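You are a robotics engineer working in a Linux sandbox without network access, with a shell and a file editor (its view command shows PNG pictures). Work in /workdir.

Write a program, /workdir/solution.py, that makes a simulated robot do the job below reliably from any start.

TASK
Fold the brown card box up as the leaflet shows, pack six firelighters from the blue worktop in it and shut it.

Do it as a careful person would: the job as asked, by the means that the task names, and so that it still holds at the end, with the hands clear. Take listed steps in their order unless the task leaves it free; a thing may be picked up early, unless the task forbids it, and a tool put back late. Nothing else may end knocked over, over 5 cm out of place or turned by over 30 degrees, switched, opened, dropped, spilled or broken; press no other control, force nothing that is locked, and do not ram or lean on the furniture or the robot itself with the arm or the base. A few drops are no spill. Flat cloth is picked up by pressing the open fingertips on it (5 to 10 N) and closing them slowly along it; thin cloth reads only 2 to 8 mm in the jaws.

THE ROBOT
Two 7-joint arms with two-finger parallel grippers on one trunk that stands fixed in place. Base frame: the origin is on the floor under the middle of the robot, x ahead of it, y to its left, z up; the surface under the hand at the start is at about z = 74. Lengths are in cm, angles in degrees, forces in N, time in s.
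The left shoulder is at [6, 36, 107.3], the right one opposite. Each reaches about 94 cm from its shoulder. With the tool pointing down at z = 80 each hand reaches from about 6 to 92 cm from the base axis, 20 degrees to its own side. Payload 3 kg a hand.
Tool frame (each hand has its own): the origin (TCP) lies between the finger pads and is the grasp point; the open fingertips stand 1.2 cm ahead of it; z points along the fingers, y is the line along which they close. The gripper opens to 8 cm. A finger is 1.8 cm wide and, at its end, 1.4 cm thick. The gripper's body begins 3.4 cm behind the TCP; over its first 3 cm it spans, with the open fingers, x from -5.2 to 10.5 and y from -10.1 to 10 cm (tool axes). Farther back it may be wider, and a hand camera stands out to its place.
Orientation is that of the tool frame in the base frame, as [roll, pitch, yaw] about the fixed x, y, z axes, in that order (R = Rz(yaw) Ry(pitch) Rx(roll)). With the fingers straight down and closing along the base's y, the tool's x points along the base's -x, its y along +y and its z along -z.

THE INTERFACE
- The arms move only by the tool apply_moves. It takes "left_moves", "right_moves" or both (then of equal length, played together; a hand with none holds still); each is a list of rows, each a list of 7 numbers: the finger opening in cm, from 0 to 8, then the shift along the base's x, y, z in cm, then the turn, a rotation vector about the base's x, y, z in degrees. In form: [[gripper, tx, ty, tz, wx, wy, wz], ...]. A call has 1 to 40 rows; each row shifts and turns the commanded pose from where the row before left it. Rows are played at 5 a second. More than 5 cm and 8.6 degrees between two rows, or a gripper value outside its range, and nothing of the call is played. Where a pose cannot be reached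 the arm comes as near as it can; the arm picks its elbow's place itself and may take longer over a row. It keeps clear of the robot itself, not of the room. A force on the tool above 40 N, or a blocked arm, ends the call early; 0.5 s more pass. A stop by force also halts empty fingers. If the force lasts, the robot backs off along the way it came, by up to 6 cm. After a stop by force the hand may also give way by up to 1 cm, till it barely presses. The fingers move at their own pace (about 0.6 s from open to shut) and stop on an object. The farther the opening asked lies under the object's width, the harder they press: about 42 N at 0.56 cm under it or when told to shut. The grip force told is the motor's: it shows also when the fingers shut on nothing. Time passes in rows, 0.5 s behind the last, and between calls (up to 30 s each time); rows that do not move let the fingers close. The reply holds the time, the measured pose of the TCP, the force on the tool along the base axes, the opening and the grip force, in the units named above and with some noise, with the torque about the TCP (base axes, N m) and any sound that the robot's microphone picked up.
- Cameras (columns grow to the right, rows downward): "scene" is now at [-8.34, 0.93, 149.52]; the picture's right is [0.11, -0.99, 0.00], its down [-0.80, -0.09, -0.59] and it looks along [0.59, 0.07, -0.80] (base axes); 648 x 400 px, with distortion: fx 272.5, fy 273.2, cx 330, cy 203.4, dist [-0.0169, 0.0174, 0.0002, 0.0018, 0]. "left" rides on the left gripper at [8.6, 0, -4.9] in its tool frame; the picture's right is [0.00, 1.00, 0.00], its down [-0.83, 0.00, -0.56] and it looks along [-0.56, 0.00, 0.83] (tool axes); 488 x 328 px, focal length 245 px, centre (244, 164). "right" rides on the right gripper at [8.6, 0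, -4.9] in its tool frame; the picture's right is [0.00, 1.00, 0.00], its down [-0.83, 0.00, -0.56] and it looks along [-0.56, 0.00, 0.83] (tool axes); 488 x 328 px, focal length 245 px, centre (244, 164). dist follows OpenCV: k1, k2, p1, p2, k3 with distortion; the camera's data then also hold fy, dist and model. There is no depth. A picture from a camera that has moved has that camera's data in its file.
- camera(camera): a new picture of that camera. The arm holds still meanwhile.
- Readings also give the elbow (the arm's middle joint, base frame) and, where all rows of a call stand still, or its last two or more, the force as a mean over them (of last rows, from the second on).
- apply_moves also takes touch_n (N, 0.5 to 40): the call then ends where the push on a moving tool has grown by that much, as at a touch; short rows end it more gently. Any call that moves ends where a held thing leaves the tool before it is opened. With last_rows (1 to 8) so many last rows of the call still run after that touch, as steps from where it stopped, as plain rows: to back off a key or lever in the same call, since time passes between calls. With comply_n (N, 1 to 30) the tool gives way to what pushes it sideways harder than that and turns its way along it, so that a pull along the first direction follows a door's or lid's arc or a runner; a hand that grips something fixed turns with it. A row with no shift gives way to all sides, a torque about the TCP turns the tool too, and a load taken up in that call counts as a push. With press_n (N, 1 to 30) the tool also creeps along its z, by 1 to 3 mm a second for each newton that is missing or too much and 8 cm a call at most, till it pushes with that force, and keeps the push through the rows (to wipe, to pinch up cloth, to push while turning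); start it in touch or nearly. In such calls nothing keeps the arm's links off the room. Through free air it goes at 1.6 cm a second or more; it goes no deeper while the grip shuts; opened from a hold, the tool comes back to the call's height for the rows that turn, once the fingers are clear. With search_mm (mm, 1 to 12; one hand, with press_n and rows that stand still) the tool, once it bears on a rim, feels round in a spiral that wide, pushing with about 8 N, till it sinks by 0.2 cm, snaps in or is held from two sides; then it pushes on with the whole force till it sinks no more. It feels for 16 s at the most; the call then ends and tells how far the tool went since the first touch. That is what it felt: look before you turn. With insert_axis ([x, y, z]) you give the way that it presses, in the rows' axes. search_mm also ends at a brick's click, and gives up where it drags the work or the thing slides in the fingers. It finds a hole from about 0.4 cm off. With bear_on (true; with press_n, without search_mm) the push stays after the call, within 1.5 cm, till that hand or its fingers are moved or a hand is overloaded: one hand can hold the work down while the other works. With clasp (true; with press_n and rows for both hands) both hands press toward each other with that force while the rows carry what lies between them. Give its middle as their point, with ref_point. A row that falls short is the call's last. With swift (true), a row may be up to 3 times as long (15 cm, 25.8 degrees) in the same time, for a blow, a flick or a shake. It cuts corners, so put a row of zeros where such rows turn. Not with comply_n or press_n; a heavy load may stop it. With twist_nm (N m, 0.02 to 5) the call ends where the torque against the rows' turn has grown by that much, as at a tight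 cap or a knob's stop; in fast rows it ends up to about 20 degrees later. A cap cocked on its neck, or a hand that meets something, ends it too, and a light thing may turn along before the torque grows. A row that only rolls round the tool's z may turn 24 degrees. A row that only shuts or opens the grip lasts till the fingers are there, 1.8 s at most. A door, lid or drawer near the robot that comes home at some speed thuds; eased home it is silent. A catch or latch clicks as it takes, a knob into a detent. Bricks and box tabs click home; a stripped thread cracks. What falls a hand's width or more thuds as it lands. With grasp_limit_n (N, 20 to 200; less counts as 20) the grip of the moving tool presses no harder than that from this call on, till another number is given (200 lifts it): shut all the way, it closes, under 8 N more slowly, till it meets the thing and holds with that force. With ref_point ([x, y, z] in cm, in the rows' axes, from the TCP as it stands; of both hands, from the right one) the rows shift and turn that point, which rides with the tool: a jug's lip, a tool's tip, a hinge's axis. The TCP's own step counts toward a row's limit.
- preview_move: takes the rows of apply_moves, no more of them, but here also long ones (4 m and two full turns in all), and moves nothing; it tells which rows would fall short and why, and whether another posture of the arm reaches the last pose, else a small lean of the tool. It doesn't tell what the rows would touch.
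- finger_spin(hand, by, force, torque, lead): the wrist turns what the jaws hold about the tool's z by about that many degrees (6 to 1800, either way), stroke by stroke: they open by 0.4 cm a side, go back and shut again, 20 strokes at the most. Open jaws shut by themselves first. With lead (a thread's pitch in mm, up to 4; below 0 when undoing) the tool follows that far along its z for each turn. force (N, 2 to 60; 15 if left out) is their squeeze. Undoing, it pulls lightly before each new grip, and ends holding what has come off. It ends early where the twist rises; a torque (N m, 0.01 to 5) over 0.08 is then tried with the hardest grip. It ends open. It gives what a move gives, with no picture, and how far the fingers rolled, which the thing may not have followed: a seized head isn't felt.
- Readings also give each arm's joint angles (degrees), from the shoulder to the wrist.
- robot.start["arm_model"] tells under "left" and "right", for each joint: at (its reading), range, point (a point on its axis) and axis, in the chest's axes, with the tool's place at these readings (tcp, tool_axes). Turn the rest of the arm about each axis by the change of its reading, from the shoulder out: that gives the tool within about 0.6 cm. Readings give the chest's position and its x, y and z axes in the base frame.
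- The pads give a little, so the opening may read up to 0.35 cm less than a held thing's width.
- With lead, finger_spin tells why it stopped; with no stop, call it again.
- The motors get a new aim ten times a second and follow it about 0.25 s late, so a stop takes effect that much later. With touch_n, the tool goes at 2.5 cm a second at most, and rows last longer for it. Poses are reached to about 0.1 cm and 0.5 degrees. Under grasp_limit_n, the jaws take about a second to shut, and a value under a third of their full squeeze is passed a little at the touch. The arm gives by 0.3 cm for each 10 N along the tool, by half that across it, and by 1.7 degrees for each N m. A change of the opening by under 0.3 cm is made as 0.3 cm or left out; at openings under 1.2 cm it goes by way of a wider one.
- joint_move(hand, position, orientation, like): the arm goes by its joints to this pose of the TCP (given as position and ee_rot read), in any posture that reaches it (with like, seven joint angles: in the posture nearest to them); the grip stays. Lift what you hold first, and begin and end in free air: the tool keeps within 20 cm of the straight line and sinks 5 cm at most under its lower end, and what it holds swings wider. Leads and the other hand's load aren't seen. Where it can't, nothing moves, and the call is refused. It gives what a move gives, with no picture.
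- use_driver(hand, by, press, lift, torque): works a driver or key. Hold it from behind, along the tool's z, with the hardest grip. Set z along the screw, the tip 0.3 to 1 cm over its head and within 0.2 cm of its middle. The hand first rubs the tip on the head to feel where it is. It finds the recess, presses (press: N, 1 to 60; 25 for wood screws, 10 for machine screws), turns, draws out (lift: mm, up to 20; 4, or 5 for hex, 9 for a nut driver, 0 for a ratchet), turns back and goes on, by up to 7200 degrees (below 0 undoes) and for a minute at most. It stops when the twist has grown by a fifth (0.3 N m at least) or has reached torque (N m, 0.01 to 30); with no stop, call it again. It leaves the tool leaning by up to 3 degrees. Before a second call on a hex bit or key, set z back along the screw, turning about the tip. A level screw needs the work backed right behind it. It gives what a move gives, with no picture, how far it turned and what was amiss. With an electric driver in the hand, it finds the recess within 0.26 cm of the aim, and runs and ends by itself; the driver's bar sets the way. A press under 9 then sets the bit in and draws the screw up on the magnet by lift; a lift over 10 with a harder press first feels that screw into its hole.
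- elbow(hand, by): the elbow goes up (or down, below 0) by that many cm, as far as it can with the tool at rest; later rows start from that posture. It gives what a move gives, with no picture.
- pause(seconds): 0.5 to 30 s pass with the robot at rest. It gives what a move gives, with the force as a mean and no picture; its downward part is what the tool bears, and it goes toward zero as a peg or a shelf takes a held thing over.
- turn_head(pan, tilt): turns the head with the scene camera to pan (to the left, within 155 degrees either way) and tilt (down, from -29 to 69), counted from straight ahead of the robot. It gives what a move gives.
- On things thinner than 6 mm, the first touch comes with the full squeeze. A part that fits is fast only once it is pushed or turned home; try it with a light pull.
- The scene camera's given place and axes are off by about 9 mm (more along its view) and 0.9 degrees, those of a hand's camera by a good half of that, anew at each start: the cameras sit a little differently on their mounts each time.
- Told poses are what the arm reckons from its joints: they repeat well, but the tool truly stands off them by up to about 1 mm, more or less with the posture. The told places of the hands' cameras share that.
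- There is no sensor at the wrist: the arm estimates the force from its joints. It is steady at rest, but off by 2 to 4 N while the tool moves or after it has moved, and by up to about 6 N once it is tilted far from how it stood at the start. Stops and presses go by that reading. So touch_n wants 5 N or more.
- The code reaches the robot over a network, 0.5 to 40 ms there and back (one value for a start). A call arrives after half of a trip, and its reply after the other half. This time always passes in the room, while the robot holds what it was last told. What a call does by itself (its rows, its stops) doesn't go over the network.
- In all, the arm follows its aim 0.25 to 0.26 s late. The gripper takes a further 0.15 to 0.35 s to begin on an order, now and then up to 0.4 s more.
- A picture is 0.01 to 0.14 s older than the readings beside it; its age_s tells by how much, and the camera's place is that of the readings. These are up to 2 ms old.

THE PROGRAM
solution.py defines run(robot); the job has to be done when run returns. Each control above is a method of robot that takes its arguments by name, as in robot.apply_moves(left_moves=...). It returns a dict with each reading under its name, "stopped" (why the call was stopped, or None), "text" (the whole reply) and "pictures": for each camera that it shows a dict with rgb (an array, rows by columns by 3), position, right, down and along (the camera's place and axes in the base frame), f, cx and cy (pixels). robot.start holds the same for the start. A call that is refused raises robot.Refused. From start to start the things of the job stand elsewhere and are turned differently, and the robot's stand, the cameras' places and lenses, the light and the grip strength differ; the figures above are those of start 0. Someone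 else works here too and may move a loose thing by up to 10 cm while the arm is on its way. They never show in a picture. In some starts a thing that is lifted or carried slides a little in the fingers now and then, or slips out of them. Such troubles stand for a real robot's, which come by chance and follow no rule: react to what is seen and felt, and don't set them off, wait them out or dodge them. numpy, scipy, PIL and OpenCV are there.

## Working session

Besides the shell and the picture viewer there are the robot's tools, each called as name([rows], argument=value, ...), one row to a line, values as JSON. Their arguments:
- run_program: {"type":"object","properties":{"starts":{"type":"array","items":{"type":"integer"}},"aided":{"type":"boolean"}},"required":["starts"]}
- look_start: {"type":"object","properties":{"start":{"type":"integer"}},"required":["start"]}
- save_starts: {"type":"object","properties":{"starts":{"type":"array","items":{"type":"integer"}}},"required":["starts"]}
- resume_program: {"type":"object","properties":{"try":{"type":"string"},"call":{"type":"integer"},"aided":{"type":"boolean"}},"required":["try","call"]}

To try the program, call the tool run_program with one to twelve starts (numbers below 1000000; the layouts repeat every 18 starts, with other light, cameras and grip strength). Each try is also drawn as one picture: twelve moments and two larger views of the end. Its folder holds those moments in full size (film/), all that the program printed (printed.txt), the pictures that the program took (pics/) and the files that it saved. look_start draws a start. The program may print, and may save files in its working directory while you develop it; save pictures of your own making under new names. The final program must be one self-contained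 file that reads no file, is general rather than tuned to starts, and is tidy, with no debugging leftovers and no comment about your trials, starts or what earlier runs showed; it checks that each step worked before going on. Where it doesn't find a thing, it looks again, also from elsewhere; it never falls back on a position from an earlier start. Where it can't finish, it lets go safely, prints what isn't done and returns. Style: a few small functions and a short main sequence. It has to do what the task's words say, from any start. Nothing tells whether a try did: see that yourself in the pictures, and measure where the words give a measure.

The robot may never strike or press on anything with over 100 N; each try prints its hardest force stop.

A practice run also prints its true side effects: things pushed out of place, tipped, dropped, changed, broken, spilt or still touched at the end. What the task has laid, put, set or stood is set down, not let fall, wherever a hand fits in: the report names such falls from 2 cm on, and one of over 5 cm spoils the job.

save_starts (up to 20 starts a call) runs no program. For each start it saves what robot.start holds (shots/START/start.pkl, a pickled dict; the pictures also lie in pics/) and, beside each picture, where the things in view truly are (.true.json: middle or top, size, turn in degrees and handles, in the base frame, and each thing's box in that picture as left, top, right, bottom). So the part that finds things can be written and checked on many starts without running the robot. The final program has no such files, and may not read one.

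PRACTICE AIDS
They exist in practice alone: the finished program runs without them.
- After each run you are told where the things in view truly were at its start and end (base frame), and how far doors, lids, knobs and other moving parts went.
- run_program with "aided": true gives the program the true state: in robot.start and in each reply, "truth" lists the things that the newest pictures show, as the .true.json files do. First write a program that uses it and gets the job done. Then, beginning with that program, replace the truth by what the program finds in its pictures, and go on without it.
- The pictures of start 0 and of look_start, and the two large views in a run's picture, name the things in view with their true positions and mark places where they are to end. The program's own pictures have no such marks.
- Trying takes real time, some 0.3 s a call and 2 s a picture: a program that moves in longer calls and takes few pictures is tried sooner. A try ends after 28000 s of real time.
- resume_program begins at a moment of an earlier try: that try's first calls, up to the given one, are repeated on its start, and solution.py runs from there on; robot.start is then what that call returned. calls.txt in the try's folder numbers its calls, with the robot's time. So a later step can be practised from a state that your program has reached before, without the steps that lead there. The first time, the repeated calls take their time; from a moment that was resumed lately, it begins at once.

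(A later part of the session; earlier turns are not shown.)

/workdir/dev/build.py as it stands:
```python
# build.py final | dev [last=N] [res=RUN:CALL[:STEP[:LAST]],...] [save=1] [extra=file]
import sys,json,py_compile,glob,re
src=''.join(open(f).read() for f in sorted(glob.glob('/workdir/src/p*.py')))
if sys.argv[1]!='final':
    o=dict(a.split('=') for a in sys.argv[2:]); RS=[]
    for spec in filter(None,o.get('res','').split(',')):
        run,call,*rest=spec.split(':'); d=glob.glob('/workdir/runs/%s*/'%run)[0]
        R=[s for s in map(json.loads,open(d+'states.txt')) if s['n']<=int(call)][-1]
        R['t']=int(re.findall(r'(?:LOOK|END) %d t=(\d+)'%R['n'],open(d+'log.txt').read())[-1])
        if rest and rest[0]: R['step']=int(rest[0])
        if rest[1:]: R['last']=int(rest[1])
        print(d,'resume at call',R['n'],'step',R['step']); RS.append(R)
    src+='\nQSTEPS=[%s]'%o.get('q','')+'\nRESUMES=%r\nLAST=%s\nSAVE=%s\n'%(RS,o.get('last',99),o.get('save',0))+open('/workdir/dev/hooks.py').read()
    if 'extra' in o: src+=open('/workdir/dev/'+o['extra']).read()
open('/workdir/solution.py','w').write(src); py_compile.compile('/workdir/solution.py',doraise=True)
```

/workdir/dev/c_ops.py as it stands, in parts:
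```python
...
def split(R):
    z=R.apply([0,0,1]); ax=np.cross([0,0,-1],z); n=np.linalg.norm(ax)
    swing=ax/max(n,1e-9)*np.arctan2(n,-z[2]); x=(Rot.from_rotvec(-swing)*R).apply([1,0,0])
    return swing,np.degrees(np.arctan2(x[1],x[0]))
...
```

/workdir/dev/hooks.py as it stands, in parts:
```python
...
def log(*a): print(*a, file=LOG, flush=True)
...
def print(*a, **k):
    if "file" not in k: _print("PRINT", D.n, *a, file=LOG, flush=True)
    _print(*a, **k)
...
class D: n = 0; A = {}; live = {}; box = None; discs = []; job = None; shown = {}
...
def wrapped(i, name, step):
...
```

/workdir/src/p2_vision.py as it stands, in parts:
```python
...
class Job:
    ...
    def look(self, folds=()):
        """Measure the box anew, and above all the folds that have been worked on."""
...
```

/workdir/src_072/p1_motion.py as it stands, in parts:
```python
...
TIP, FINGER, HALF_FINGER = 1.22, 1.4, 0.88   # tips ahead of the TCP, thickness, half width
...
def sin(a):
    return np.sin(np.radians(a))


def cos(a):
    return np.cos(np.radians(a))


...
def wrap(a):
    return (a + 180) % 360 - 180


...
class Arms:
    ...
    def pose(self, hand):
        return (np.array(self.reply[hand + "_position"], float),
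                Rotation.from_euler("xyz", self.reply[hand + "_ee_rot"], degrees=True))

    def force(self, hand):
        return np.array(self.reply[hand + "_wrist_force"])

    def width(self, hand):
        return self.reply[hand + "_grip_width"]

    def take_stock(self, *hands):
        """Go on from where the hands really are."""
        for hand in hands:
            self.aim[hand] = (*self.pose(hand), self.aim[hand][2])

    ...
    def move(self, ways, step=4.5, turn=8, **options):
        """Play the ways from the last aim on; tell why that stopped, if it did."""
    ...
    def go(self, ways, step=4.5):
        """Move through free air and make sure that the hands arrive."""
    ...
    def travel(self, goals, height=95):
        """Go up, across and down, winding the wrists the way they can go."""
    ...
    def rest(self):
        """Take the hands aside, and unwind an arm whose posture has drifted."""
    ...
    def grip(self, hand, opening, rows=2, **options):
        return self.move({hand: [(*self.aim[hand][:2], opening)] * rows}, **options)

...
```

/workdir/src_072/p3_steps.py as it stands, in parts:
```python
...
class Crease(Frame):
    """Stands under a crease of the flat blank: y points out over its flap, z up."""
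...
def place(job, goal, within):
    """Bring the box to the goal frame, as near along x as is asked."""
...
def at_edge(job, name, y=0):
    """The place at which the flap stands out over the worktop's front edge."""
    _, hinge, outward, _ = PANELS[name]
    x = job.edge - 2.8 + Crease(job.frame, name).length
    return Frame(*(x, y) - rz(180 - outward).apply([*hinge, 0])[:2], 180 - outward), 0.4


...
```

```bash
cd /workdir; sed -n 370,423p runs/072_start111/calls.txt | tr '\n' ';'
```

```text
370 730.5 s apply_moves;371 737.0 s apply_moves;372 742.0 s apply_moves;373 743.1 s apply_moves;374 745.2 s apply_moves;375 749.3 s apply_moves;376 749.3 s camera;377 751.8 s apply_moves;378 751.8 s camera;379 751.9 s camera;380 754.8 s apply_moves;381 758.7 s apply_moves;382 758.7 s camera;383 759.9 s apply_moves;384 762.7 s apply_moves;385 763.9 s apply_moves;386 765.6 s apply_moves;387 766.5 s apply_moves;388 770.3 s apply_moves;389 770.3 s camera;390 772.8 s apply_moves;391 772.8 s camera;392 772.9 s camera;393 775.7 s apply_moves;394 779.7 s apply_moves;395 779.7 s camera;396 781.3 s apply_moves;397 782.8 s apply_moves;398 789.4 s apply_moves;399 794.3 s apply_moves;400 795.4 s apply_moves;401 797.6 s apply_moves;402 801.8 s apply_moves;403 801.8 s camera;404 804.5 s apply_moves;405 804.6 s camera;406 804.6 s camera;407 807.6 s apply_moves;408 811.5 s apply_moves;409 811.5 s camera;410 813.1 s apply_moves;411 814.6 s apply_moves;412 819.4 s apply_moves;413 823.1 s apply_moves;414 824.3 s apply_moves;415 826.4 s apply_moves;416 830.6 s apply_moves;417 830.6 s camera;418 833.1 s apply_moves;419 833.1 s camera;420 833.2 s camera;421 836.1 s apply_moves;422 838.3 s apply_moves;423 839.6 s apply_moves;
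```

```bash
cd /workdir; for s in "068_start18 371" "071_start38 402" "071_start38 148" "068_start14 149" "071_start1234 196" "071_start43 195" "071_start55 199"; do set -- $s; echo "== $1"; awk -v n=$2 '$1=="." && $2>=n-1 && $2<=n+3' runs/$1/log.txt | sed 's/  */ /g' | cut -c1-140; done; echo normal; awk '/^DO lifting/{f=1;c=0} f&&c++<8' runs/071_start39/log.txt | sed 's/  */ /g' | cut -c1-140; grep ^edge runs/071_start39/log.txt | cut -c1-12
```

```text
== 068_start18
 . 370 scoop:730 r g5.55 F[-1 2 2] [38. 7.1 74.2 0. ] 
 . 371 scoop:731 r g3.91 F[2 2 1] [38.6 6.9 74.2 -1. ] inner:4 top:2
 . 372 scoop:735 r g0.92 F[2 1 0] [39.1 6.5 74.1 -3. ] inner:21 top:14 front:9
 . 373 pinch:227 r g0.29 F[5 0 6] [38.1 6.9 74.2 -2. ] inner:52 front:0
== 071_start38
 . 401 scoop:731 r g5.40 F[-2 0 4] [52.6 7. 74.2 0. ] 
 . 402 scoop:732 r g4.03 F[-1 -1 0] [53.6 6.8 74.2 -1. ] 
 . 403 scoop:736 r g0.84 F[-4 -1 3] [54. 6.3 74.1 -3. ] inner:20 top:14 front:6
 . 404 pinch:227 r g0.84 F[-4 -1 3] [54. 6.3 74.1 -3. ] 
 . 405 let_go:249 l g8.02 F[-2 1 0] r g3.04 F[-2 -1 1] [55.5 6.4 74.2 -2. ] inner:5 top:-1 front:0
== 071_start38
 . 147 scoop:731 r g5.40 F[-1 -2 3] [50.5 0. 74.1 90. ] 
 . 148 scoop:732 r g2.93 F[-2 -1 0] [51.4 0. 74.2 90. ] Ls:7
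 . 149 scoop:736 r g0.72 F[-2 0 0] [51.4 0. 74.4 90. ] Ls:41
 . 150 pinch:227 r g0.72 F[-1 0 0] [51.4 0. 74.4 90. ] 
 . 151 let_go:249 l g8.02 F[ 0 1 -1] r g2.93 F[ 0 1 -2] [52.1 0.1 74.2 90. ] Ls:18
== 068_start14
 . 148 scoop:730 r g5.30 F[-2 -1 2] [40.6 0. 74.1 89. ] 
 . 149 scoop:731 r g3.82 F[-1 0 -4] [41.2 0. 74.2 89. ] 
 . 150 scoop:735 r g0.00 F[ 0 -2 -4] [42.9 -0.1 74.2 89. ] 
 . 151 pinch:227 r g0.00 F[ 0 -2 -4] [42.9 -0.1 74.2 89. ] 
 . 152 let_go:249 l g8.00 F[ 1 1 -1] r g0.00 F[-2 -1 -2] [42.9 -0.1 74.2 89. ] 
== 071_start1234
 . 195 scoop:731 r g5.42 F[-3 -1 3] [ 40.4 -0.1 74.1 -90. ] 
 . 196 scoop:732 r g3.71 F[-2 0 2] [ 40.7 -0.1 74.1 270. ] Rs:6
 . 197 scoop:736 r g0.00 F[-1 0 -1] [ 42.3 -0.3 74.2 269. ] Rs:1
 . 198 pinch:227 r g0.00 F[-1 0 -1] [ 42.3 -0.3 74.2 269. ] 
 . 199 let_go:249 l g7.97 F[ 0 -1 0] r g0.00 F[-2 1 0] [ 42.3 -0.3 74.2 269. ] 
== 071_start43
 . 194 scoop:731 r g5.59 F[-1 0 3] [ 40.5 -0.1 74.1 -90. ] 
 . 195 scoop:732 r g3.63 F[0 0 0] [ 40.9 -0.1 74.1 270. ] Rs:2
 . 196 scoop:736 r g0.07 F[ 0 0 -2] [ 42.5 -0.3 74.2 269. ] 
 . 197 pinch:227 r g0.07 F[ 0 0 -1] [ 42.5 -0.3 74.2 269. ] 
 . 198 let_go:249 l g7.99 F[ 1 0 -3] r g0.07 F[ 0 0 -1] [ 42.5 -0.3 74.2 269. ] 
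== 071_start55
 . 198 scoop:731 r g5.42 F[-4 0 4] [ 35.4 -0.2 74.1 -90. ] 
 . 199 scoop:732 r g3.25 F[-2 0 2] [ 35.7 -0.2 74.1 270. ] Rs:9
 . 200 scoop:736 r g0.07 F[-1 1 -1] [ 37.4 -0.4 74.2 268. ] Rs:1
 . 201 pinch:227 r g0.07 F[-1 1 -1] [ 37.4 -0.4 74.2 268. ] 
 . 202 let_go:249 l g7.94 F[-1 0 -3] r g0.07 F[-2 1 -1] [ 37.4 -0.4 74.2 268. ] 
normal
DO lifting the front wall 363
 POSTURE 364 travel:203 right [-42 -16 108 158 -16 10 -6] [26. -0. 84.]
 POSTURE 366 scoop:730 right [-75 -29 140 154 -11 -4 -10] [29. -0. 77.]
 . 366 scoop:730 r g5.35 F[-1 0 2] [42.8 7.1 74.2 0. ] 
 POSTURE 367 scoop:731 right [-80 -34 144 151 -11 -7 -10] [30. -0. 75.]
 . 367 scoop:731 r g5.35 F[ 1 -2 3] [42.8 7.1 74.2 0. ] 
 POSTURE 368 scoop:732 right [-79 -34 143 152 -10 -7 -10] [30. -0. 75.]
 . 368 scoop:732 r g3.09 F[-3 -1 15] [43.6 7. 74.2 -1. ] inner:9 top:2
edge 30.1500
```

```bash
cd /workdir
cat > dev/bench1.py <<'E'

def bench(job):
    arms = job.arms
    name = "left side" if int(job.edge * 100) % 2 else "inner"
    name = BENCH(job)
    place(job, *at_edge(job, name, 7 if name == "inner" else 0))
    x0 = job.box["x"]
    lean, lap, opening = 19, 1.5, 5.4
    rng = np.random.default_rng(1)
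    for k in range(48):
        variant = "ABCD"[k % 4]
        job.box.update(x=D.box[0] + rng.normal(0, .08), y=D.box[1], yaw=D.box[3])
        crease = Crease(job.frame, name, (0, -7.4) if name == "inner" else (0, 0))
        pin = crease.length - lap / sin(lean) - 0.5
        def tip(z, g=opening):
            return (*crease.pose(pin + z * sin(lean) / cos(lean), 0.2 + z, -lean, opening, (0, -opening / 2, TIP))[:2], g)
        z = 0.2 if variant in "CD" else 0
        if k == 0: arms.travel({"right": tip(10)})
        arms.go({"right": [tip(2.3)]}, 2)
        a0 = D.A.get(name, 0)
        if arms.move({"right": [tip(z)]}, 0.5): log("BENCH", name, variant, "DESCENT STOP"); continue
        f0, xb = arms.force("right")[2], D.box[0]
        if variant in "AC": stop = arms.grip("right", 0, 6, grasp_limit_n=20)
        else: stop = arms.move({"right": [tip(z, g) for g in (5, 4.6, 4.2, 3.8, 3.4, 3, 2.6, 2.2, 2.2, 2.2)]}, grasp_limit_n=20)
        log("BENCH", name.replace(" ", "_"), variant, "stop" if stop else "ok", "g %.2f f0 %.0f fz %.0f a0 %.0f a %.0f dx %.2f t %.1f" % (
            arms.width("right"), f0, arms.force("right")[2], a0, D.A.get(name, 0), D.box[0] - xb, arms.reply["time_s"]), str(stop)[:60])
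        arms.take_stock("right")
        p = arms.aim["right"]
        if not stop and arms.width("right") > 2:
            arms.move({"right": [(p[0] + (x0 - D.box[0] + 0.3, 0, 0), p[1], p[2])]}, 0.4)
        arms.grip("right", opening, 3)
        arms.take_stock("right")
        arms.move({"right": [tip(3)]}, 1)
        if abs(D.box[0] - x0) > 0.6 or abs(wrap(D.box[3] - at_edge(job, name)[0].yaw)) > 4:
            arms.rest(); job.look([name]); place(job, *at_edge(job, name, 7 if name == "inner" else 0))
            job.box.update(x=D.box[0], y=D.box[1], yaw=D.box[3]); crease = Crease(job.frame, name, (0, -7.4) if name == "inner" else (0, 0))
            arms.travel({"right": tip(10)})
    arms.rest()

def BENCH(job): return "left side" if job.box["y"] > 0 else "inner"
STEPS = STEPS[:2] + [wrapped(2, "bench", bench)]
E
python3 dev/build.py dev extra=bench1.py; for r in runs/071_start*; do echo $r $(grep -m1 ^END $r/log.txt | cut -c1-50) $(grep ^edge $r/log.txt | cut -c1-10); done
```

```text
runs/071_start1234 END 27 t=36 [ 51.5 1.7 -11.2] err [-0.05 0.11 - edge 30.20
runs/071_start36 END 28 t=38 [46.6 -3.8 0.9] err [-0.06 0.06 -0.1 edge 25.20
runs/071_start38 END 29 t=39 [60.8 5.2 18.4] err [-0.13 -0.01 0.3 edge 40.00
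runs/071_start39 END 27 t=37 [ 49.5 -4.7 160.2] err [ 0.1 -0.04 edge 30.15
runs/071_start40 END 27 t=38 [50.8 4.6 20.6] err [ 0.07 -0.14 0.6 edge 30.30
runs/071_start42 END 27 t=37 [52.9 -2.3 19.5] err [-0.12 0.01 0.4 edge 35.15
runs/071_start43 END 27 t=36 [50.6 -0.8 0.8] err [-0.07 -0.01 -0.2 edge 30.10
runs/071_start46 END 27 t=38 [ 51.4 1.6 -10.9] err [-0.06 0.02 edge 30.20
runs/071_start47 END 28 t=37 [53.2 -3.2 -4.2] err [-0.18 -0.09 -0.2 edge 35.05
runs/071_start50001 END 28 t=38 [44.8 -5.6 16.7] err [-0.08 -0.03 -0.3 edge 25.30
runs/071_start55 END 29 t=38 [ 46.2 -0.2 -35. ] err [-0.07 0.22 - edge 25.15
runs/071_start77 END 29 t=39 [ 49.6 12.5 -19.2] err [-0.02 0.12 - edge 30.25
```

run_program(starts=[36,38,40,42,46,47], aided=true)

```text
start 36: the program ran to its end; ended at 2659 s after 1341 calls; force stops 1, the hardest at 40 N; side effects: none; picture: runs/073_start36/film.png
truly, at the start (base frame, cm): brown card box middle [46.7, -3.9, 74.1], turned -89.0 degrees; firelighter middle [53.0, 23.5, 75.3], turned 40.0 degrees; brown card box inside top [46.9, -3.9, 74.3], turned -89.0 degrees; firelighter middle [55.4, -31.7, 75.3], turned 83.0 degrees; firelighter middle [44.1, 21.3, 75.3], turned -89.0 degrees; firelighter middle [40.4, 34.0, 75.3], turned -60.0 degrees; firelighter middle [42.8, -21.9, 75.3], turned 54.0 degrees; firelighter middle [52.6, -22.6, 75.3], turned 177.0 degrees; brown card box right side middle [46.8, -15.0, 74.1], turned to 0.0 degrees (shut 90.0, open 0.0); brown card box right back ear middle [55.9, -14.8, 74.1], turned to 0.0 degrees (shut 90.0, open 0.0); brown card box right front ear middle [37.6, -15.1, 74.1], turned to 0.0 degrees (shut 90.0, open 0.0); brown card box right lid wing middle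 [64.8, -13.8, 74.1], turned to 0.0 degrees (shut 90.0, open 0.0); brown card box back wall middle [55.8, -3.8, 74.1], turned to -0.0 degrees (shut 90.0, open 0.0); brown card box front wall middle [37.6, -4.0, 74.1], turned to -0.0 degrees (shut 90.0, open 0.0); brown card box left back ear middle [55.6, 7.3, 74.1], turned to 0.0 degrees (shut 90.0, open 0.0); brown card box wall top middle [35.3, -4.0, 74.1], turned to -0.0 degrees (shut 90.0, open 0.0)
truly, at the end (base frame, cm): brown card box middle [37.9, 6.9, 74.2], turned -91.0 degrees; firelighter middle [36.4, 43.9, 75.3], turned -89.0 degrees; brown card box inside top [38.1, 6.9, 74.3], turned -91.0 degrees; firelighter middle [36.3, -44.0, 75.3], turned 54.0 degrees; firelighter middle [44.4, -44.1, 75.3], turned 178.0 degrees; firelighter middle [44.4, 44.0, 75.3], turned 40.0 degrees; firelighter middle [52.3, -44.1, 75.3], turned 82.0 degrees; firelighter middle [52.3, 44.0, 75.3], turned -60.0 degrees; brown card box left back ear middle [47.1, 17.9, 74.2], turned to 0.2 degrees (shut 90.0, open 0.0); brown card box left lid wing middle [56.0, 16.8, 74.2], turned to 0.1 degrees (shut 90.0, open 0.0); brown card box left side middle [38.1, 18.0, 74.2], turned to 0.0 degrees (shut 90.0, open 0.0); brown card box left front ear middle [28.8, 18.1, 74.2], turned to 0.0 degrees (shut 90.0, open 0.0); brown card box lid middle [55.7, 6.7, 74.2], turned to -0.0 degrees (shut 90.0, open 0.0); brown card box back wall middle [47.1, 6.8, 74.2], turned to 0.0 degrees (shut 90.0, open 0.0); brown card box lid flap middle [63.8, 6.6, 74.2], turned to 0.1 degrees (shut 90.0, open 0.0); brown card box right back ear middle [46.9, -4.3, 74.2], turned to 0.2 degrees (shut 90.0, open 0.0)
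truly, parts that move: brown card box right side turns from 90 (shut) to 0 (open) degrees: 0 at the start, 0 to 0.1 on the way, 0 at the end; brown card box right back ear turns from 90 (shut) to 0 (open) degrees: 0 at the start, 0 to 0.2 on the way, 0.2 at the end; brown card box right front ear turns from 90 (shut) to 0 (open) degrees: 0 at the start, 0 to 0.2 on the way, 0.1 at the end; brown card box right lid wing turns from 90 (shut) to 0 (open) degrees: 0 at the start, 0 to 0.1 on the way, 0.1 at the end; brown card box back wall turns from 90 (shut) to 0 (open) degrees: -0 at the start, -0 to -0 on the way, 0 at the end; brown card box front wall turns from 90 (shut) to 0 (open) degrees: -0 at the start, -0.2 to 0.6 on the way, 0.2 at the end; brown card box left back ear turns from 90 (shut) to 0 (open) degrees: 0 at the start, 0 to 0.2 on the way, 0.2 at the end; brown card box wall top turns from 90 (shut) to 0 (open) degrees: -0 at the start, -0 to 3.9 on the way, 0.7 at the end
The box is folded, packed and shut.

start 38: the program ran to its end; ended at 1585 s after 901 calls; force stops 0; side effects: none; picture: runs/073_start38/film.png
truly, at the start (base frame, cm): brown card box middle [60.9, 5.2, 74.1], turned -72.0 degrees; firelighter middle [51.8, 25.0, 75.3], turned -93.0 degrees; brown card box inside top [61.1, 5.3, 74.3], turned -72.0 degrees; firelighter middle [68.0, 23.0, 75.3], turned 10.0 degrees; firelighter middle [51.7, -29.8, 75.3], turned 122.0 degrees; firelighter middle [76.9, -24.0, 75.3], turned 140.0 degrees; firelighter middle [54.6, -19.5, 75.3], turned 68.0 degrees; firelighter middle [62.2, 30.8, 75.3], turned -58.0 degrees; brown card box right front ear middle [55.6, -8.2, 74.1], turned to 0.0 degrees (shut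 90.0, open 0.0); brown card box right side middle [64.4, -5.3, 74.1], turned to 0.0 degrees (shut 90.0, open 0.0); brown card box inner wall middle [48.0, 0.9, 74.1], turned to 0.0 degrees (shut 90.0, open 0.0); brown card box wall top middle [50.1, 1.6, 74.1], turned to -0.0 degrees (shut 90.0, open 0.0); brown card box left side middle [57.4, 15.8, 74.1], turned to 0.0 degrees (shut 90.0, open 0.0); brown card box left front ear middle [48.7, 12.9, 74.1], turned to 0.0 degrees (shut 90.0, open 0.0); brown card box front wall middle [52.3, 2.4, 74.1], turned to -0.0 degrees (shut 90.0, open 0.0); brown card box left back ear middle [66.0, 18.6, 74.1], turned to 0.0 degrees (shut 90.0, open 0.0)
truly, at the end (base frame, cm): brown card box middle [50.1, 0.3, 74.1], turned 0.0 degrees; firelighter middle [50.4, -44.1, 75.3], turned 72.0 degrees; brown card box inside top [50.1, 0.5, 74.3], turned 0.0 degrees; firelighter middle [50.4, 44.0, 75.3], turned 10.0 degrees; firelighter middle [58.4, -44.2, 75.3], turned 140.0 degrees; firelighter middle [58.4, 44.1, 75.3], turned -93.0 degrees; firelighter middle [66.4, -44.1, 75.3], turned 123.0 degrees; firelighter middle [66.5, 44.1, 75.3], turned -57.0 degrees; brown card box lid flap middle [50.2, 26.2, 74.2], turned to 0.0 degrees (shut 90.0, open 0.0); brown card box lid middle [50.2, 18.1, 74.1], turned to -0.0 degrees (shut 90.0, open 0.0); brown card box right lid wing middle [60.3, 18.3, 74.2], turned to 0.2 degrees (shut 90.0, open 0.0); brown card box left lid wing middle [40.0, 18.3, 74.2], turned to 0.1 degrees (shut 90.0, open 0.0); brown card box inner wall middle [50.1, -13.3, 74.2], turned to -0.0 degrees (shut 90.0, open 0.0); brown card box wall top middle [50.1, -11.1, 74.2], turned to -0.0 degrees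 (shut 90.0, open 0.0); brown card box back wall middle [50.2, 9.5, 74.1], turned to 0.0 degrees (shut 90.0, open 0.0); brown card box front wall middle [50.1, -8.8, 74.2], turned to 0.1 degrees (shut 90.0, open 0.0)
truly, parts that move: brown card box right front ear turns from 90 (shut) to 0 (open) degrees: 0 at the start, 0 to 0.1 on the way, 0 at the end; brown card box right side turns from 90 (shut) to 0 (open) degrees: 0 at the start, 0 to 0.4 on the way, 0.4 at the end; brown card box inner wall turns from 90 (shut) to 0 (open) degrees: 0 at the start, 0 to 0 on the way, -0 at the end; brown card box wall top turns from 90 (shut) to 0 (open) degrees: -0 at the start, -0 to -0 on the way, -0 at the end; brown card box left side turns from 90 (shut) to 0 (open) degrees: 0 at the start, 0 to 71.3 on the way, 40.5 at the end; brown card box left front ear turns from 90 (shut) to 0 (open) degrees: 0 at the start, 0 to 0 on the way, -0 at the end; brown card box front wall turns from 90 (shut) to 0 (open) degrees: -0 at the start, -0 to 0.5 on the way, 0.1 at the end; brown card box left back ear turns from 90 (shut) to 0 (open) degrees: 0 at the start, 0 to 0 on the way, 0 at the end
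The box is folded, packed and shut.

start 40: the program ran to its end; ended at 2007 s after 1071 calls; force stops 4, the hardest at 40 N; side effects: none; picture: runs/073_start40/film.png
truly, at the start (base frame, cm): brown card box middle [50.7, 4.7, 74.1], turned -70.0 degrees; firelighter middle [46.5, 28.1, 75.3], turned -120.0 degrees; brown card box inside top [50.9, 4.7, 74.3], turned -70.0 degrees; firelighter middle [65.4, 29.4, 75.3], turned -4.0 degrees; firelighter middle [41.3, -16.6, 75.3], turned 78.0 degrees; firelighter middle [55.2, -16.5, 75.3], turned 135.0 degrees; firelighter middle [45.9, 43.0, 75.3], turned -59.0 degrees; firelighter middle [48.1, -24.5, 75.3], turned 71.0 degrees; brown card box left back ear middle [55.4, 18.2, 74.1], turned to 0.0 degrees (shut 90.0, open 0.0); brown card box left lid wing middle [64.1, 20.4, 74.1], turned to 0.0 degrees (shut 90.0, open 0.0); brown card box left side middle [46.9, 15.1, 74.1], turned to 0.0 degrees (shut 90.0, open 0.0); brown card box right back ear middle [63.1, -2.6, 74.1], turned to 0.0 degrees (shut 90.0, open 0.0); brown card box right side middle [54.6, -5.7, 74.1], turned to 0.0 degrees (shut 90.0, open 0.0); brown card box right lid wing middle [71.1, 1.4, 74.1], turned to 0.0 degrees (shut 90.0, open 0.0); brown card box back wall middle [59.3, 7.8, 74.1], turned to -0.0 degrees (shut 90.0, open 0.0); brown card box lid middle [67.4, 10.8, 74.1], turned to 0.0 degrees (shut 90.0, open 0.0)
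truly, at the end (base frame, cm): brown card box middle [40.5, 0.5, 74.2], turned -2.0 degrees; firelighter middle [40.5, -44.1, 75.3], turned 135.0 degrees; brown card box inside top [40.5, 0.6, 74.3], turned -2.0 degrees; firelighter middle [48.4, -44.0, 75.3], turned 77.0 degrees; firelighter middle [56.5, -44.0, 75.3], turned 72.0 degrees; firelighter middle [56.5, 43.9, 75.3], turned -121.0 degrees; firelighter middle [64.5, 44.0, 75.3], turned -4.0 degrees; firelighter middle [45.9, 43.0, 75.3], turned -59.0 degrees; brown card box lid flap middle [41.3, 26.3, 74.2], turned to 0.0 degrees (shut 90.0, open 0.0); brown card box right lid wing middle [51.2, 18.1, 74.2], turned to 0.2 degrees (shut 90.0, open 0.0); brown card box lid middle [41.0, 18.2, 74.1], turned to 0.0 degrees (shut 90.0, open 0.0); brown card box inner wall middle [40.1, -13.2, 74.2], turned to 0.0 degrees (shut 90.0, open 0.0); brown card box left lid wing middle [30.9, 18.7, 74.2], turned to 0.1 degrees (shut 90.0, open 0.0); brown card box right back ear middle [51.8, 9.2, 74.2], turned to 0.1 degrees (shut 90.0, open 0.0); brown card box right front ear middle [51.3, -9.1, 74.2], turned to 0.1 degrees (shut 90.0, open 0.0); brown card box wall top middle [40.2, -10.9, 74.2], turned to 0.0 degrees (shut 90.0, open 0.0)
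truly, parts that move: brown card box left back ear turns from 90 (shut) to 0 (open) degrees: 0 at the start, -0.1 to 0.1 on the way, -0.1 at the end; brown card box left lid wing turns from 90 (shut) to 0 (open) degrees: 0 at the start, 0 to 0.1 on the way, 0.1 at the end; brown card box left side turns from 90 (shut) to 0 (open) degrees: 0 at the start, -1 to 71.6 on the way, 40 at the end; brown card box right back ear turns from 90 (shut) to 0 (open) degrees: 0 at the start, 0 to 0.2 on the way, 0.1 at the end; brown card box right side turns from 90 (shut) to 0 (open) degrees: 0 at the start, 0 to 0 on the way, -0 at the end; brown card box right lid wing turns from 90 (shut) to 0 (open) degrees: 0 at the start, 0 to 0.2 on the way, 0.2 at the end; brown card box back wall turns from 90 (shut) to 0 (open) degrees: -0 at the start, -0 to 0.1 on the way, -0 at the end; brown card box lid turns from 90 (shut) to 0 (open) degrees: 0 at the start, -0.1 to 0 on the way, 0 at the end
moving the box: stopped in row 4 (right hand): the force on the tool passed its limit at 40 N (the readings are from after the stop); the commanded pose is now the measured one
moving the box: stopped in row 3 (right hand): the force on the tool passed its limit at 40 N (the readings are from after the stop); the commanded pose is now the measured one
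The box is folded, packed and shut.

start 42: the program ran to its end; ended at 2735 s after 1401 calls; force stops 4, the hardest at 40 N; side effects: none; picture: runs/073_start42/film.png
truly, at the start (base frame, cm): brown card box middle [53.0, -2.3, 74.1], turned -71.0 degrees; firelighter middle [63.0, 18.0, 75.3], turned 10.0 degrees; brown card box inside top [53.1, -2.2, 74.3], turned -71.0 degrees; firelighter middle [50.6, 16.1, 75.3], turned -88.0 degrees; firelighter middle [63.6, 24.9, 75.3], turned -76.0 degrees; firelighter middle [75.6, -21.0, 75.3], turned 178.0 degrees; firelighter middle [50.5, -23.9, 75.3], turned 73.0 degrees; firelighter middle [44.3, -31.2, 75.3], turned 84.0 degrees; brown card box right front ear middle [48.0, -15.8, 74.1], turned to 0.0 degrees (shut 90.0, open 0.0); brown card box left lid wing middle [66.5, 13.3, 74.1], turned to 0.0 degrees (shut 90.0, open 0.0); brown card box right side middle [56.7, -12.8, 74.1], turned to 0.0 degrees (shut 90.0, open 0.0); brown card box left back ear middle [57.8, 11.2, 74.1], turned to 0.0 degrees (shut 90.0, open 0.0); brown card box right back ear middle [65.2, -9.7, 74.1], turned to 0.0 degrees (shut 90.0, open 0.0); brown card box lid middle [69.7, 3.6, 74.1], turned to 0.0 degrees (shut 90.0, open 0.0); brown card box lid flap middle [77.4, 6.3, 74.1], turned to 0.0 degrees (shut 90.0, open 0.0); brown card box back wall middle [61.6, 0.7, 74.1], turned to -0.0 degrees (shut 90.0, open 0.0)
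truly, at the end (base frame, cm): brown card box middle [48.0, 7.0, 74.2], turned -91.0 degrees; firelighter middle [45.5, 44.0, 75.3], turned -88.0 degrees; brown card box inside top [48.1, 7.0, 74.3], turned -91.0 degrees; firelighter middle [53.6, 44.0, 75.3], turned -34.0 degrees; firelighter middle [45.4, -44.1, 75.3], turned 178.0 degrees; firelighter middle [53.4, -44.0, 75.3], turned 74.0 degrees; firelighter middle [61.6, 44.0, 75.3], turned -77.0 degrees; firelighter middle [61.4, -44.0, 75.3], turned 83.0 degrees; brown card box left side middle [48.1, 18.1, 74.2], turned to 0.0 degrees (shut 90.0, open 0.0); brown card box left back ear middle [57.2, 17.9, 74.2], turned to 0.2 degrees (shut 90.0, open 0.0); brown card box left front ear middle [38.9, 18.2, 74.2], turned to 0.1 degrees (shut 90.0, open 0.0); brown card box left lid wing middle [66.1, 16.8, 74.2], turned to 0.1 degrees (shut 90.0, open 0.0); brown card box back wall middle [57.1, 6.8, 74.2], turned to -0.0 degrees (shut 90.0, open 0.0); brown card box front wall middle [38.8, 7.1, 74.2], turned to 0.8 degrees (shut 90.0, open 0.0); brown card box right back ear middle [56.8, -4.3, 74.2], turned to 0.2 degrees (shut 90.0, open 0.0); brown card box lid middle [65.7, 6.7, 74.1], turned to 0.0 degrees (shut 90.0, open 0.0)
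truly, parts that move: brown card box right front ear turns from 90 (shut) to 0 (open) degrees: 0 at the start, 0 to 0.1 on the way, 0.1 at the end; brown card box left lid wing turns from 90 (shut) to 0 (open) degrees: 0 at the start, 0 to 0.1 on the way, 0.1 at the end; brown card box right side turns from 90 (shut) to 0 (open) degrees: 0 at the start, 0 to 0 on the way, 0 at the end; brown card box left back ear turns from 90 (shut) to 0 (open) degrees: 0 at the start, 0 to 0.2 on the way, 0.2 at the end; brown card box right back ear turns from 90 (shut) to 0 (open) degrees: 0 at the start, 0 to 0.3 on the way, 0.2 at the end; brown card box lid turns from 90 (shut) to 0 (open) degrees: 0 at the start, -0.1 to 0.3 on the way, 0 at the end; brown card box lid flap turns from 90 (shut) to 0 (open) degrees: 0 at the start, 0 to 0.1 on the way, 0.1 at the end; brown card box back wall turns from 90 (shut) to 0 (open) degrees: -0 at the start, -0 to -0 on the way, -0 at the end
moving the box: stopped in row 3 (right hand): the force on the tool passed its limit at 40 N (the readings are from after the stop); the commanded pose is now the measured one
moving the box: stopped in row 3 (right hand): the force on the tool passed its limit at 40 N (the readings are from after the stop); the commanded pose is now the measured one
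moving the box: stopped in row 3 (right hand): the force on the tool passed its limit at 40 N (the readings are from after the stop); the commanded pose is now the measured one
moving the box: stopped in row 3 (right hand): the force on the tool passed its limit at 40 N (the readings are from after the stop); the commanded pose is now the measured one
The box is folded, packed and shut.

start 46: the program ran to its end; ended at 1839 s after 977 calls; force stops 2, the hardest at 40 N; side effects: none; picture: runs/073_start46/film.png
truly, at the start (base frame, cm): brown card box middle [51.5, 1.6, 74.1], turned -101.0 degrees; firelighter middle [66.8, 17.7, 75.3], turned 21.0 degrees; brown card box inside top [51.7, 1.6, 74.3], turned -101.0 degrees; firelighter middle [56.6, -24.5, 75.3], turned 129.0 degrees; firelighter middle [47.6, -28.9, 75.3], turned 96.0 degrees; firelighter middle [38.1, 23.3, 75.3], turned -6.0 degrees; firelighter middle [45.9, 21.9, 75.3], turned -106.0 degrees; firelighter middle [36.9, -24.3, 75.3], turned 97.0 degrees; brown card box left side middle [53.7, 12.5, 74.1], turned to 0.0 degrees (shut 90.0, open 0.0); brown card box left back ear middle [62.5, 10.8, 74.1], turned to 0.0 degrees (shut 90.0, open 0.0); brown card box left front ear middle [44.6, 14.3, 74.1], turned to 0.0 degrees (shut 90.0, open 0.0); brown card box left lid wing middle [71.1, 8.1, 74.1], turned to 0.0 degrees (shut 90.0, open 0.0); brown card box right back ear middle [58.3, -11.0, 74.1], turned to 0.0 degrees (shut 90.0, open 0.0); brown card box right lid wing middle [67.2, -11.8, 74.1], turned to 0.0 degrees (shut 90.0, open 0.0); brown card box back wall middle [60.5, -0.1, 74.1], turned to -0.0 degrees (shut 90.0, open 0.0); brown card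 box front wall middle [42.6, 3.4, 74.1], turned to -0.0 degrees (shut 90.0, open 0.0)
truly, at the end (base frame, cm): brown card box middle [40.5, 0.4, 74.2], turned -1.0 degrees; firelighter middle [40.4, 44.0, 75.3], turned 23.0 degrees; brown card box inside top [40.5, 0.5, 74.3], turned -1.0 degrees; firelighter middle [48.4, 44.0, 75.3], turned -106.0 degrees; firelighter middle [56.3, 44.0, 75.3], turned -5.0 degrees; firelighter middle [40.4, -44.1, 75.3], turned 98.0 degrees; firelighter middle [48.4, -44.1, 75.3], turned 129.0 degrees; firelighter middle [56.5, -44.1, 75.3], turned 97.0 degrees; brown card box lid flap middle [41.0, 26.2, 74.2], turned to 0.0 degrees (shut 90.0, open 0.0); brown card box right lid wing middle [51.0, 18.1, 74.2], turned to 0.1 degrees (shut 90.0, open 0.0); brown card box lid middle [40.9, 18.1, 74.2], turned to -0.0 degrees (shut 90.0, open 0.0); brown card box inner wall middle [40.1, -13.3, 74.2], turned to -0.0 degrees (shut 90.0, open 0.0); brown card box left lid wing middle [30.7, 18.6, 74.2], turned to 0.1 degrees (shut 90.0, open 0.0); brown card box right front ear middle [51.3, -9.1, 74.2], turned to 0.1 degrees (shut 90.0, open 0.0); brown card box right back ear middle [51.7, 9.1, 74.2], turned to 0.0 degrees (shut 90.0, open 0.0); brown card box wall top middle [40.2, -11.1, 74.2], turned to -0.0 degrees (shut 90.0, open 0.0)
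truly, parts that move: brown card box left side turns from 90 (shut) to 0 (open) degrees: 0 at the start, -1 to 72.5 on the way, 40.7 at the end; brown card box left back ear turns from 90 (shut) to 0 (open) degrees: 0 at the start, 0 to 0 on the way, 0 at the end; brown card box left front ear turns from 90 (shut) to 0 (open) degrees: 0 at the start, 0 to 0 on the way, -0 at the end; brown card box left lid wing turns from 90 (shut) to 0 (open) degrees: 0 at the start, 0 to 0.1 on the way, 0.1 at the end; brown card box right back ear turns from 90 (shut) to 0 (open) degrees: 0 at the start, 0 to 0 on the way, 0 at the end; brown card box right lid wing turns from 90 (shut) to 0 (open) degrees: 0 at the start, 0 to 0.1 on the way, 0.1 at the end; brown card box back wall turns from 90 (shut) to 0 (open) degrees: -0 at the start, -0 to -0 on the way, -0 at the end; brown card box front wall turns from 90 (shut) to 0 (open) degrees: -0 at the start, -0 to 0.2 on the way, 0.1 at the end
The box is folded, packed and shut.

start 47: the program ran to its end; ended at 2608 s after 1325 calls; force stops 2, the hardest at 40 N; side effects: none; picture: runs/073_start47/film.png
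truly, at the start (base frame, cm): brown card box middle [53.4, -3.1, 74.1], turned -94.0 degrees; firelighter middle [52.0, 16.4, 75.3], turned -101.0 degrees; brown card box inside top [53.5, -3.1, 74.3], turned -94.0 degrees; firelighter middle [56.8, -39.9, 75.3], turned 70.0 degrees; firelighter middle [57.3, 26.7, 75.3], turned -15.0 degrees; firelighter middle [53.0, -25.2, 75.3], turned 50.0 degrees; firelighter middle [59.1, 17.8, 75.3], turned 7.0 degrees; firelighter middle [66.7, -20.6, 75.3], turned 137.0 degrees; brown card box left front ear middle [45.0, 8.6, 74.1], turned to 0.0 degrees (shut 90.0, open 0.0); brown card box left side middle [54.2, 8.0, 74.1], turned to 0.0 degrees (shut 90.0, open 0.0); brown card box right back ear middle [61.6, -14.8, 74.1], turned to 0.0 degrees (shut 90.0, open 0.0); brown card box right side middle [52.5, -14.2, 74.1], turned to 0.0 degrees (shut 90.0, open 0.0); brown card box left back ear middle [63.2, 7.3, 74.1], turned to 0.0 degrees (shut 90.0, open 0.0); brown card box right lid wing middle [70.5, -14.6, 74.1], turned to 0.0 degrees (shut 90.0, open 0.0); brown card box front wall middle [44.3, -2.4, 74.1], turned to -0.0 degrees (shut 90.0, open 0.0); brown card box wall top middle [42.0, -2.3, 74.1], turned to -0.0 degrees (shut 90.0, open 0.0)
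truly, at the end (base frame, cm): brown card box middle [47.9, 7.1, 74.2], turned -91.0 degrees; firelighter middle [45.4, 44.1, 75.3], turned -101.0 degrees; brown card box inside top [48.1, 7.1, 74.3], turned -91.0 degrees; firelighter middle [53.3, 44.0, 75.3], turned 7.0 degrees; firelighter middle [45.4, -44.0, 75.3], turned 137.0 degrees; firelighter middle [69.3, -44.0, 75.3], turned 51.0 degrees; firelighter middle [61.3, 43.9, 75.3], turned -15.0 degrees; firelighter middle [53.2, -44.0, 75.3], turned 70.0 degrees; brown card box left side middle [48.1, 18.2, 74.2], turned to 0.0 degrees (shut 90.0, open 0.0); brown card box left back ear middle [57.1, 18.0, 74.2], turned to 0.2 degrees (shut 90.0, open 0.0); brown card box left front ear middle [38.8, 18.3, 74.2], turned to 0.1 degrees (shut 90.0, open 0.0); brown card box left lid wing middle [66.0, 17.0, 74.2], turned to 0.1 degrees (shut 90.0, open 0.0); brown card box back wall middle [57.0, 7.0, 74.2], turned to -0.0 degrees (shut 90.0, open 0.0); brown card box front wall middle [38.8, 7.2, 74.2], turned to 0.8 degrees (shut 90.0, open 0.0); brown card box lid middle [65.6, 6.8, 74.1], turned to 0.0 degrees (shut 90.0, open 0.0)
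truly, parts that move: brown card box left front ear turns from 90 (shut) to 0 (open) degrees: 0 at the start, 0 to 0.1 on the way, 0.1 at the end; brown card box left side turns from 90 (shut) to 0 (open) degrees: 0 at the start, 0 to 0 on the way, 0 at the end; brown card box right back ear turns from 90 (shut) to 0 (open) degrees: 0 at the start, 0 to 0.2 on the way, 0.2 at the end; brown card box right side turns from 90 (shut) to 0 (open) degrees: 0 at the start, 0 to 0.1 on the way, 0 at the end; brown card box left back ear turns from 90 (shut) to 0 (open) degrees: 0 at the start, 0 to 0.2 on the way, 0.2 at the end; brown card box right lid wing turns from 90 (shut) to 0 (open) degrees: 0 at the start, 0 to 0.1 on the way, 0.1 at the end; brown card box front wall turns from 90 (shut) to 0 (open) degrees: -0 at the start, -4.2 to 1 on the way, 0.8 at the end; brown card box wall top turns from 90 (shut) to 0 (open) degrees: -0 at the start, -8.7 to 5.4 on the way, 0.6 at the end
The box is folded, packed and shut.
```

```bash
cd /workdir; python3 dev/build.py final; cat > dev/benchsum.py <<'E'
import glob,sys,collections,numpy as np
R=collections.defaultdict(list)
for d in sorted(glob.glob('/workdir/runs/%s_start*'%sys.argv[1])):
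    for l in open(d+'/log.txt'):
        if l.startswith('BENCH'):
            w=l.split()
            if 'DESCENT' in l: print(d[-8:],l.strip()); continue
            v=dict(zip(w[4:18:2],map(float,w[5:18:2])))
            if abs(v['a0'])<6: R[w[1],w[2]].append((w[3]=='stop',v,d[-3:],' '.join(w[18:])))
for k in sorted(R):
    r=R[k]; ok=[v for s,v,_,_ in r if not s]
    print(k,len(r),'stops',[(d,v['g'],v['a'],t[:25]) for s,v,d,t in r if s],'g',np.percentile([v['g'] for v in ok],[0,50,100]),'fz',np.percentile([v['fz'] for v in ok],[0,50,100]),'a',np.percentile([v['a'] for v in ok],[0,50,100]),'dx',np.percentile([v['dx'] for v in ok],[0,50,100]))
E
python3 dev/benchsum.py 073; grep BENCH runs/073_start40/log.txt | cut -c7-80 | head -14
```

```text
('inner', 'A') 36 stops [('t36', 2.96, 9.0, 'stopped in row 4 (right h'), ('t36', 3.41, 4.0, 'stopped in row 1 (right h'), ('t47', 2.8, 10.0, 'stopped in row 1 (right h')] g [2.95 3.2  4.13] fz [ 8. 11. 14.] a [ 3. 10. 10.] dx [0.3 0.9 1.2]
('inner', 'B') 36 stops [('t47', 4.2, 1.0, 'stopped in row 4 (right h')] g [2.95 3.16 3.3 ] fz [ 9. 12. 15.] a [ 8. 10. 11.] dx [0.7 1.  1.2]
('inner', 'C') 36 stops [] g [2.59  2.805 3.12 ] fz [ 8. 10. 12.] a [ 7.  9. 11.] dx [0.7  1.15 1.4 ]
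('inner', 'D') 36 stops [] g [2.28 2.78 3.04] fz [ 7. 10. 20.] a [-11.   9.  10.] dx [-0.1  1.1  1.4]
('left_side', 'A') 14 stops [] g [1.25  3.145 3.25 ] fz [12.  14.5 22. ] a [ 8.  11.5 40. ] dx [-0.4  0.4  0.6]
('left_side', 'B') 12 stops [('t40', 2.77, 15.0, 'stopped in row 7 (right h')] g [2.92 3.04 3.5 ] fz [ 8. 14. 19.] a [ 4.  8. 14.] dx [0.1 0.4 0.7]
('left_side', 'C') 12 stops [] g [2.42 2.68 2.89] fz [10. 12. 15.] a [ 7. 11. 16.] dx [0.3 0.6 0.9]
('left_side', 'D') 11 stops [('t46', 3.43, 1.0, 'stopped in row 5 (right h')] g [2.61 2.82 2.89] fz [11. 12. 17.] a [ 7.  10.5 14. ] dx [0.4 0.5 0.7]
left_side A ok g 3.21 f0 4 fz 16 a0 0 a 8 dx 0.40 t 239.9 None
left_side B ok g 3.42 f0 4 fz 12 a0 0 a 7 dx 0.50 t 282.2 None
left_side C ok g 2.68 f0 0 fz 10 a0 0 a 8 dx 0.70 t 346.4 None
left_side D ok g 2.77 f0 2 fz 13 a0 0 a 7 dx 0.50 t 394.9 None
left_side A ok g 3.19 f0 2 fz 13 a0 0 a 9 dx 0.40 t 437.3 None
left_side B ok g 3.50 f0 5 fz 13 a0 1 a 4 dx 0.40 t 479.2 None
left_side C ok g 2.89 f0 1 fz 12 a0 0 a 8 dx 0.50 t 524.8 None
left_side D ok g 2.83 f0 2 fz 12 a0 0 a 10 dx 0.60 t 573.2 None
left_side A ok g 3.10 f0 3 fz 15 a0 0 a 10 dx 0.40 t 615.6 None
left_side B ok g 3.40 f0 2 fz 8 a0 1 a 8 dx 0.30 t 657.8 None
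left_side C ok g 2.68 f0 -1 fz 10 a0 2 a 8 dx 0.70 t 670.5 None
left_side D ok g 2.87 f0 1 fz 11 a0 2 a 10 dx 0.50 t 718.4 None
left_side A ok g 3.06 f0 2 fz 14 a0 2 a 11 dx 0.40 t 760.9 None
left_side B ok g 3.19 f0 3 fz 14 a0 2 a 10 dx 0.20 t 811.2 None
```

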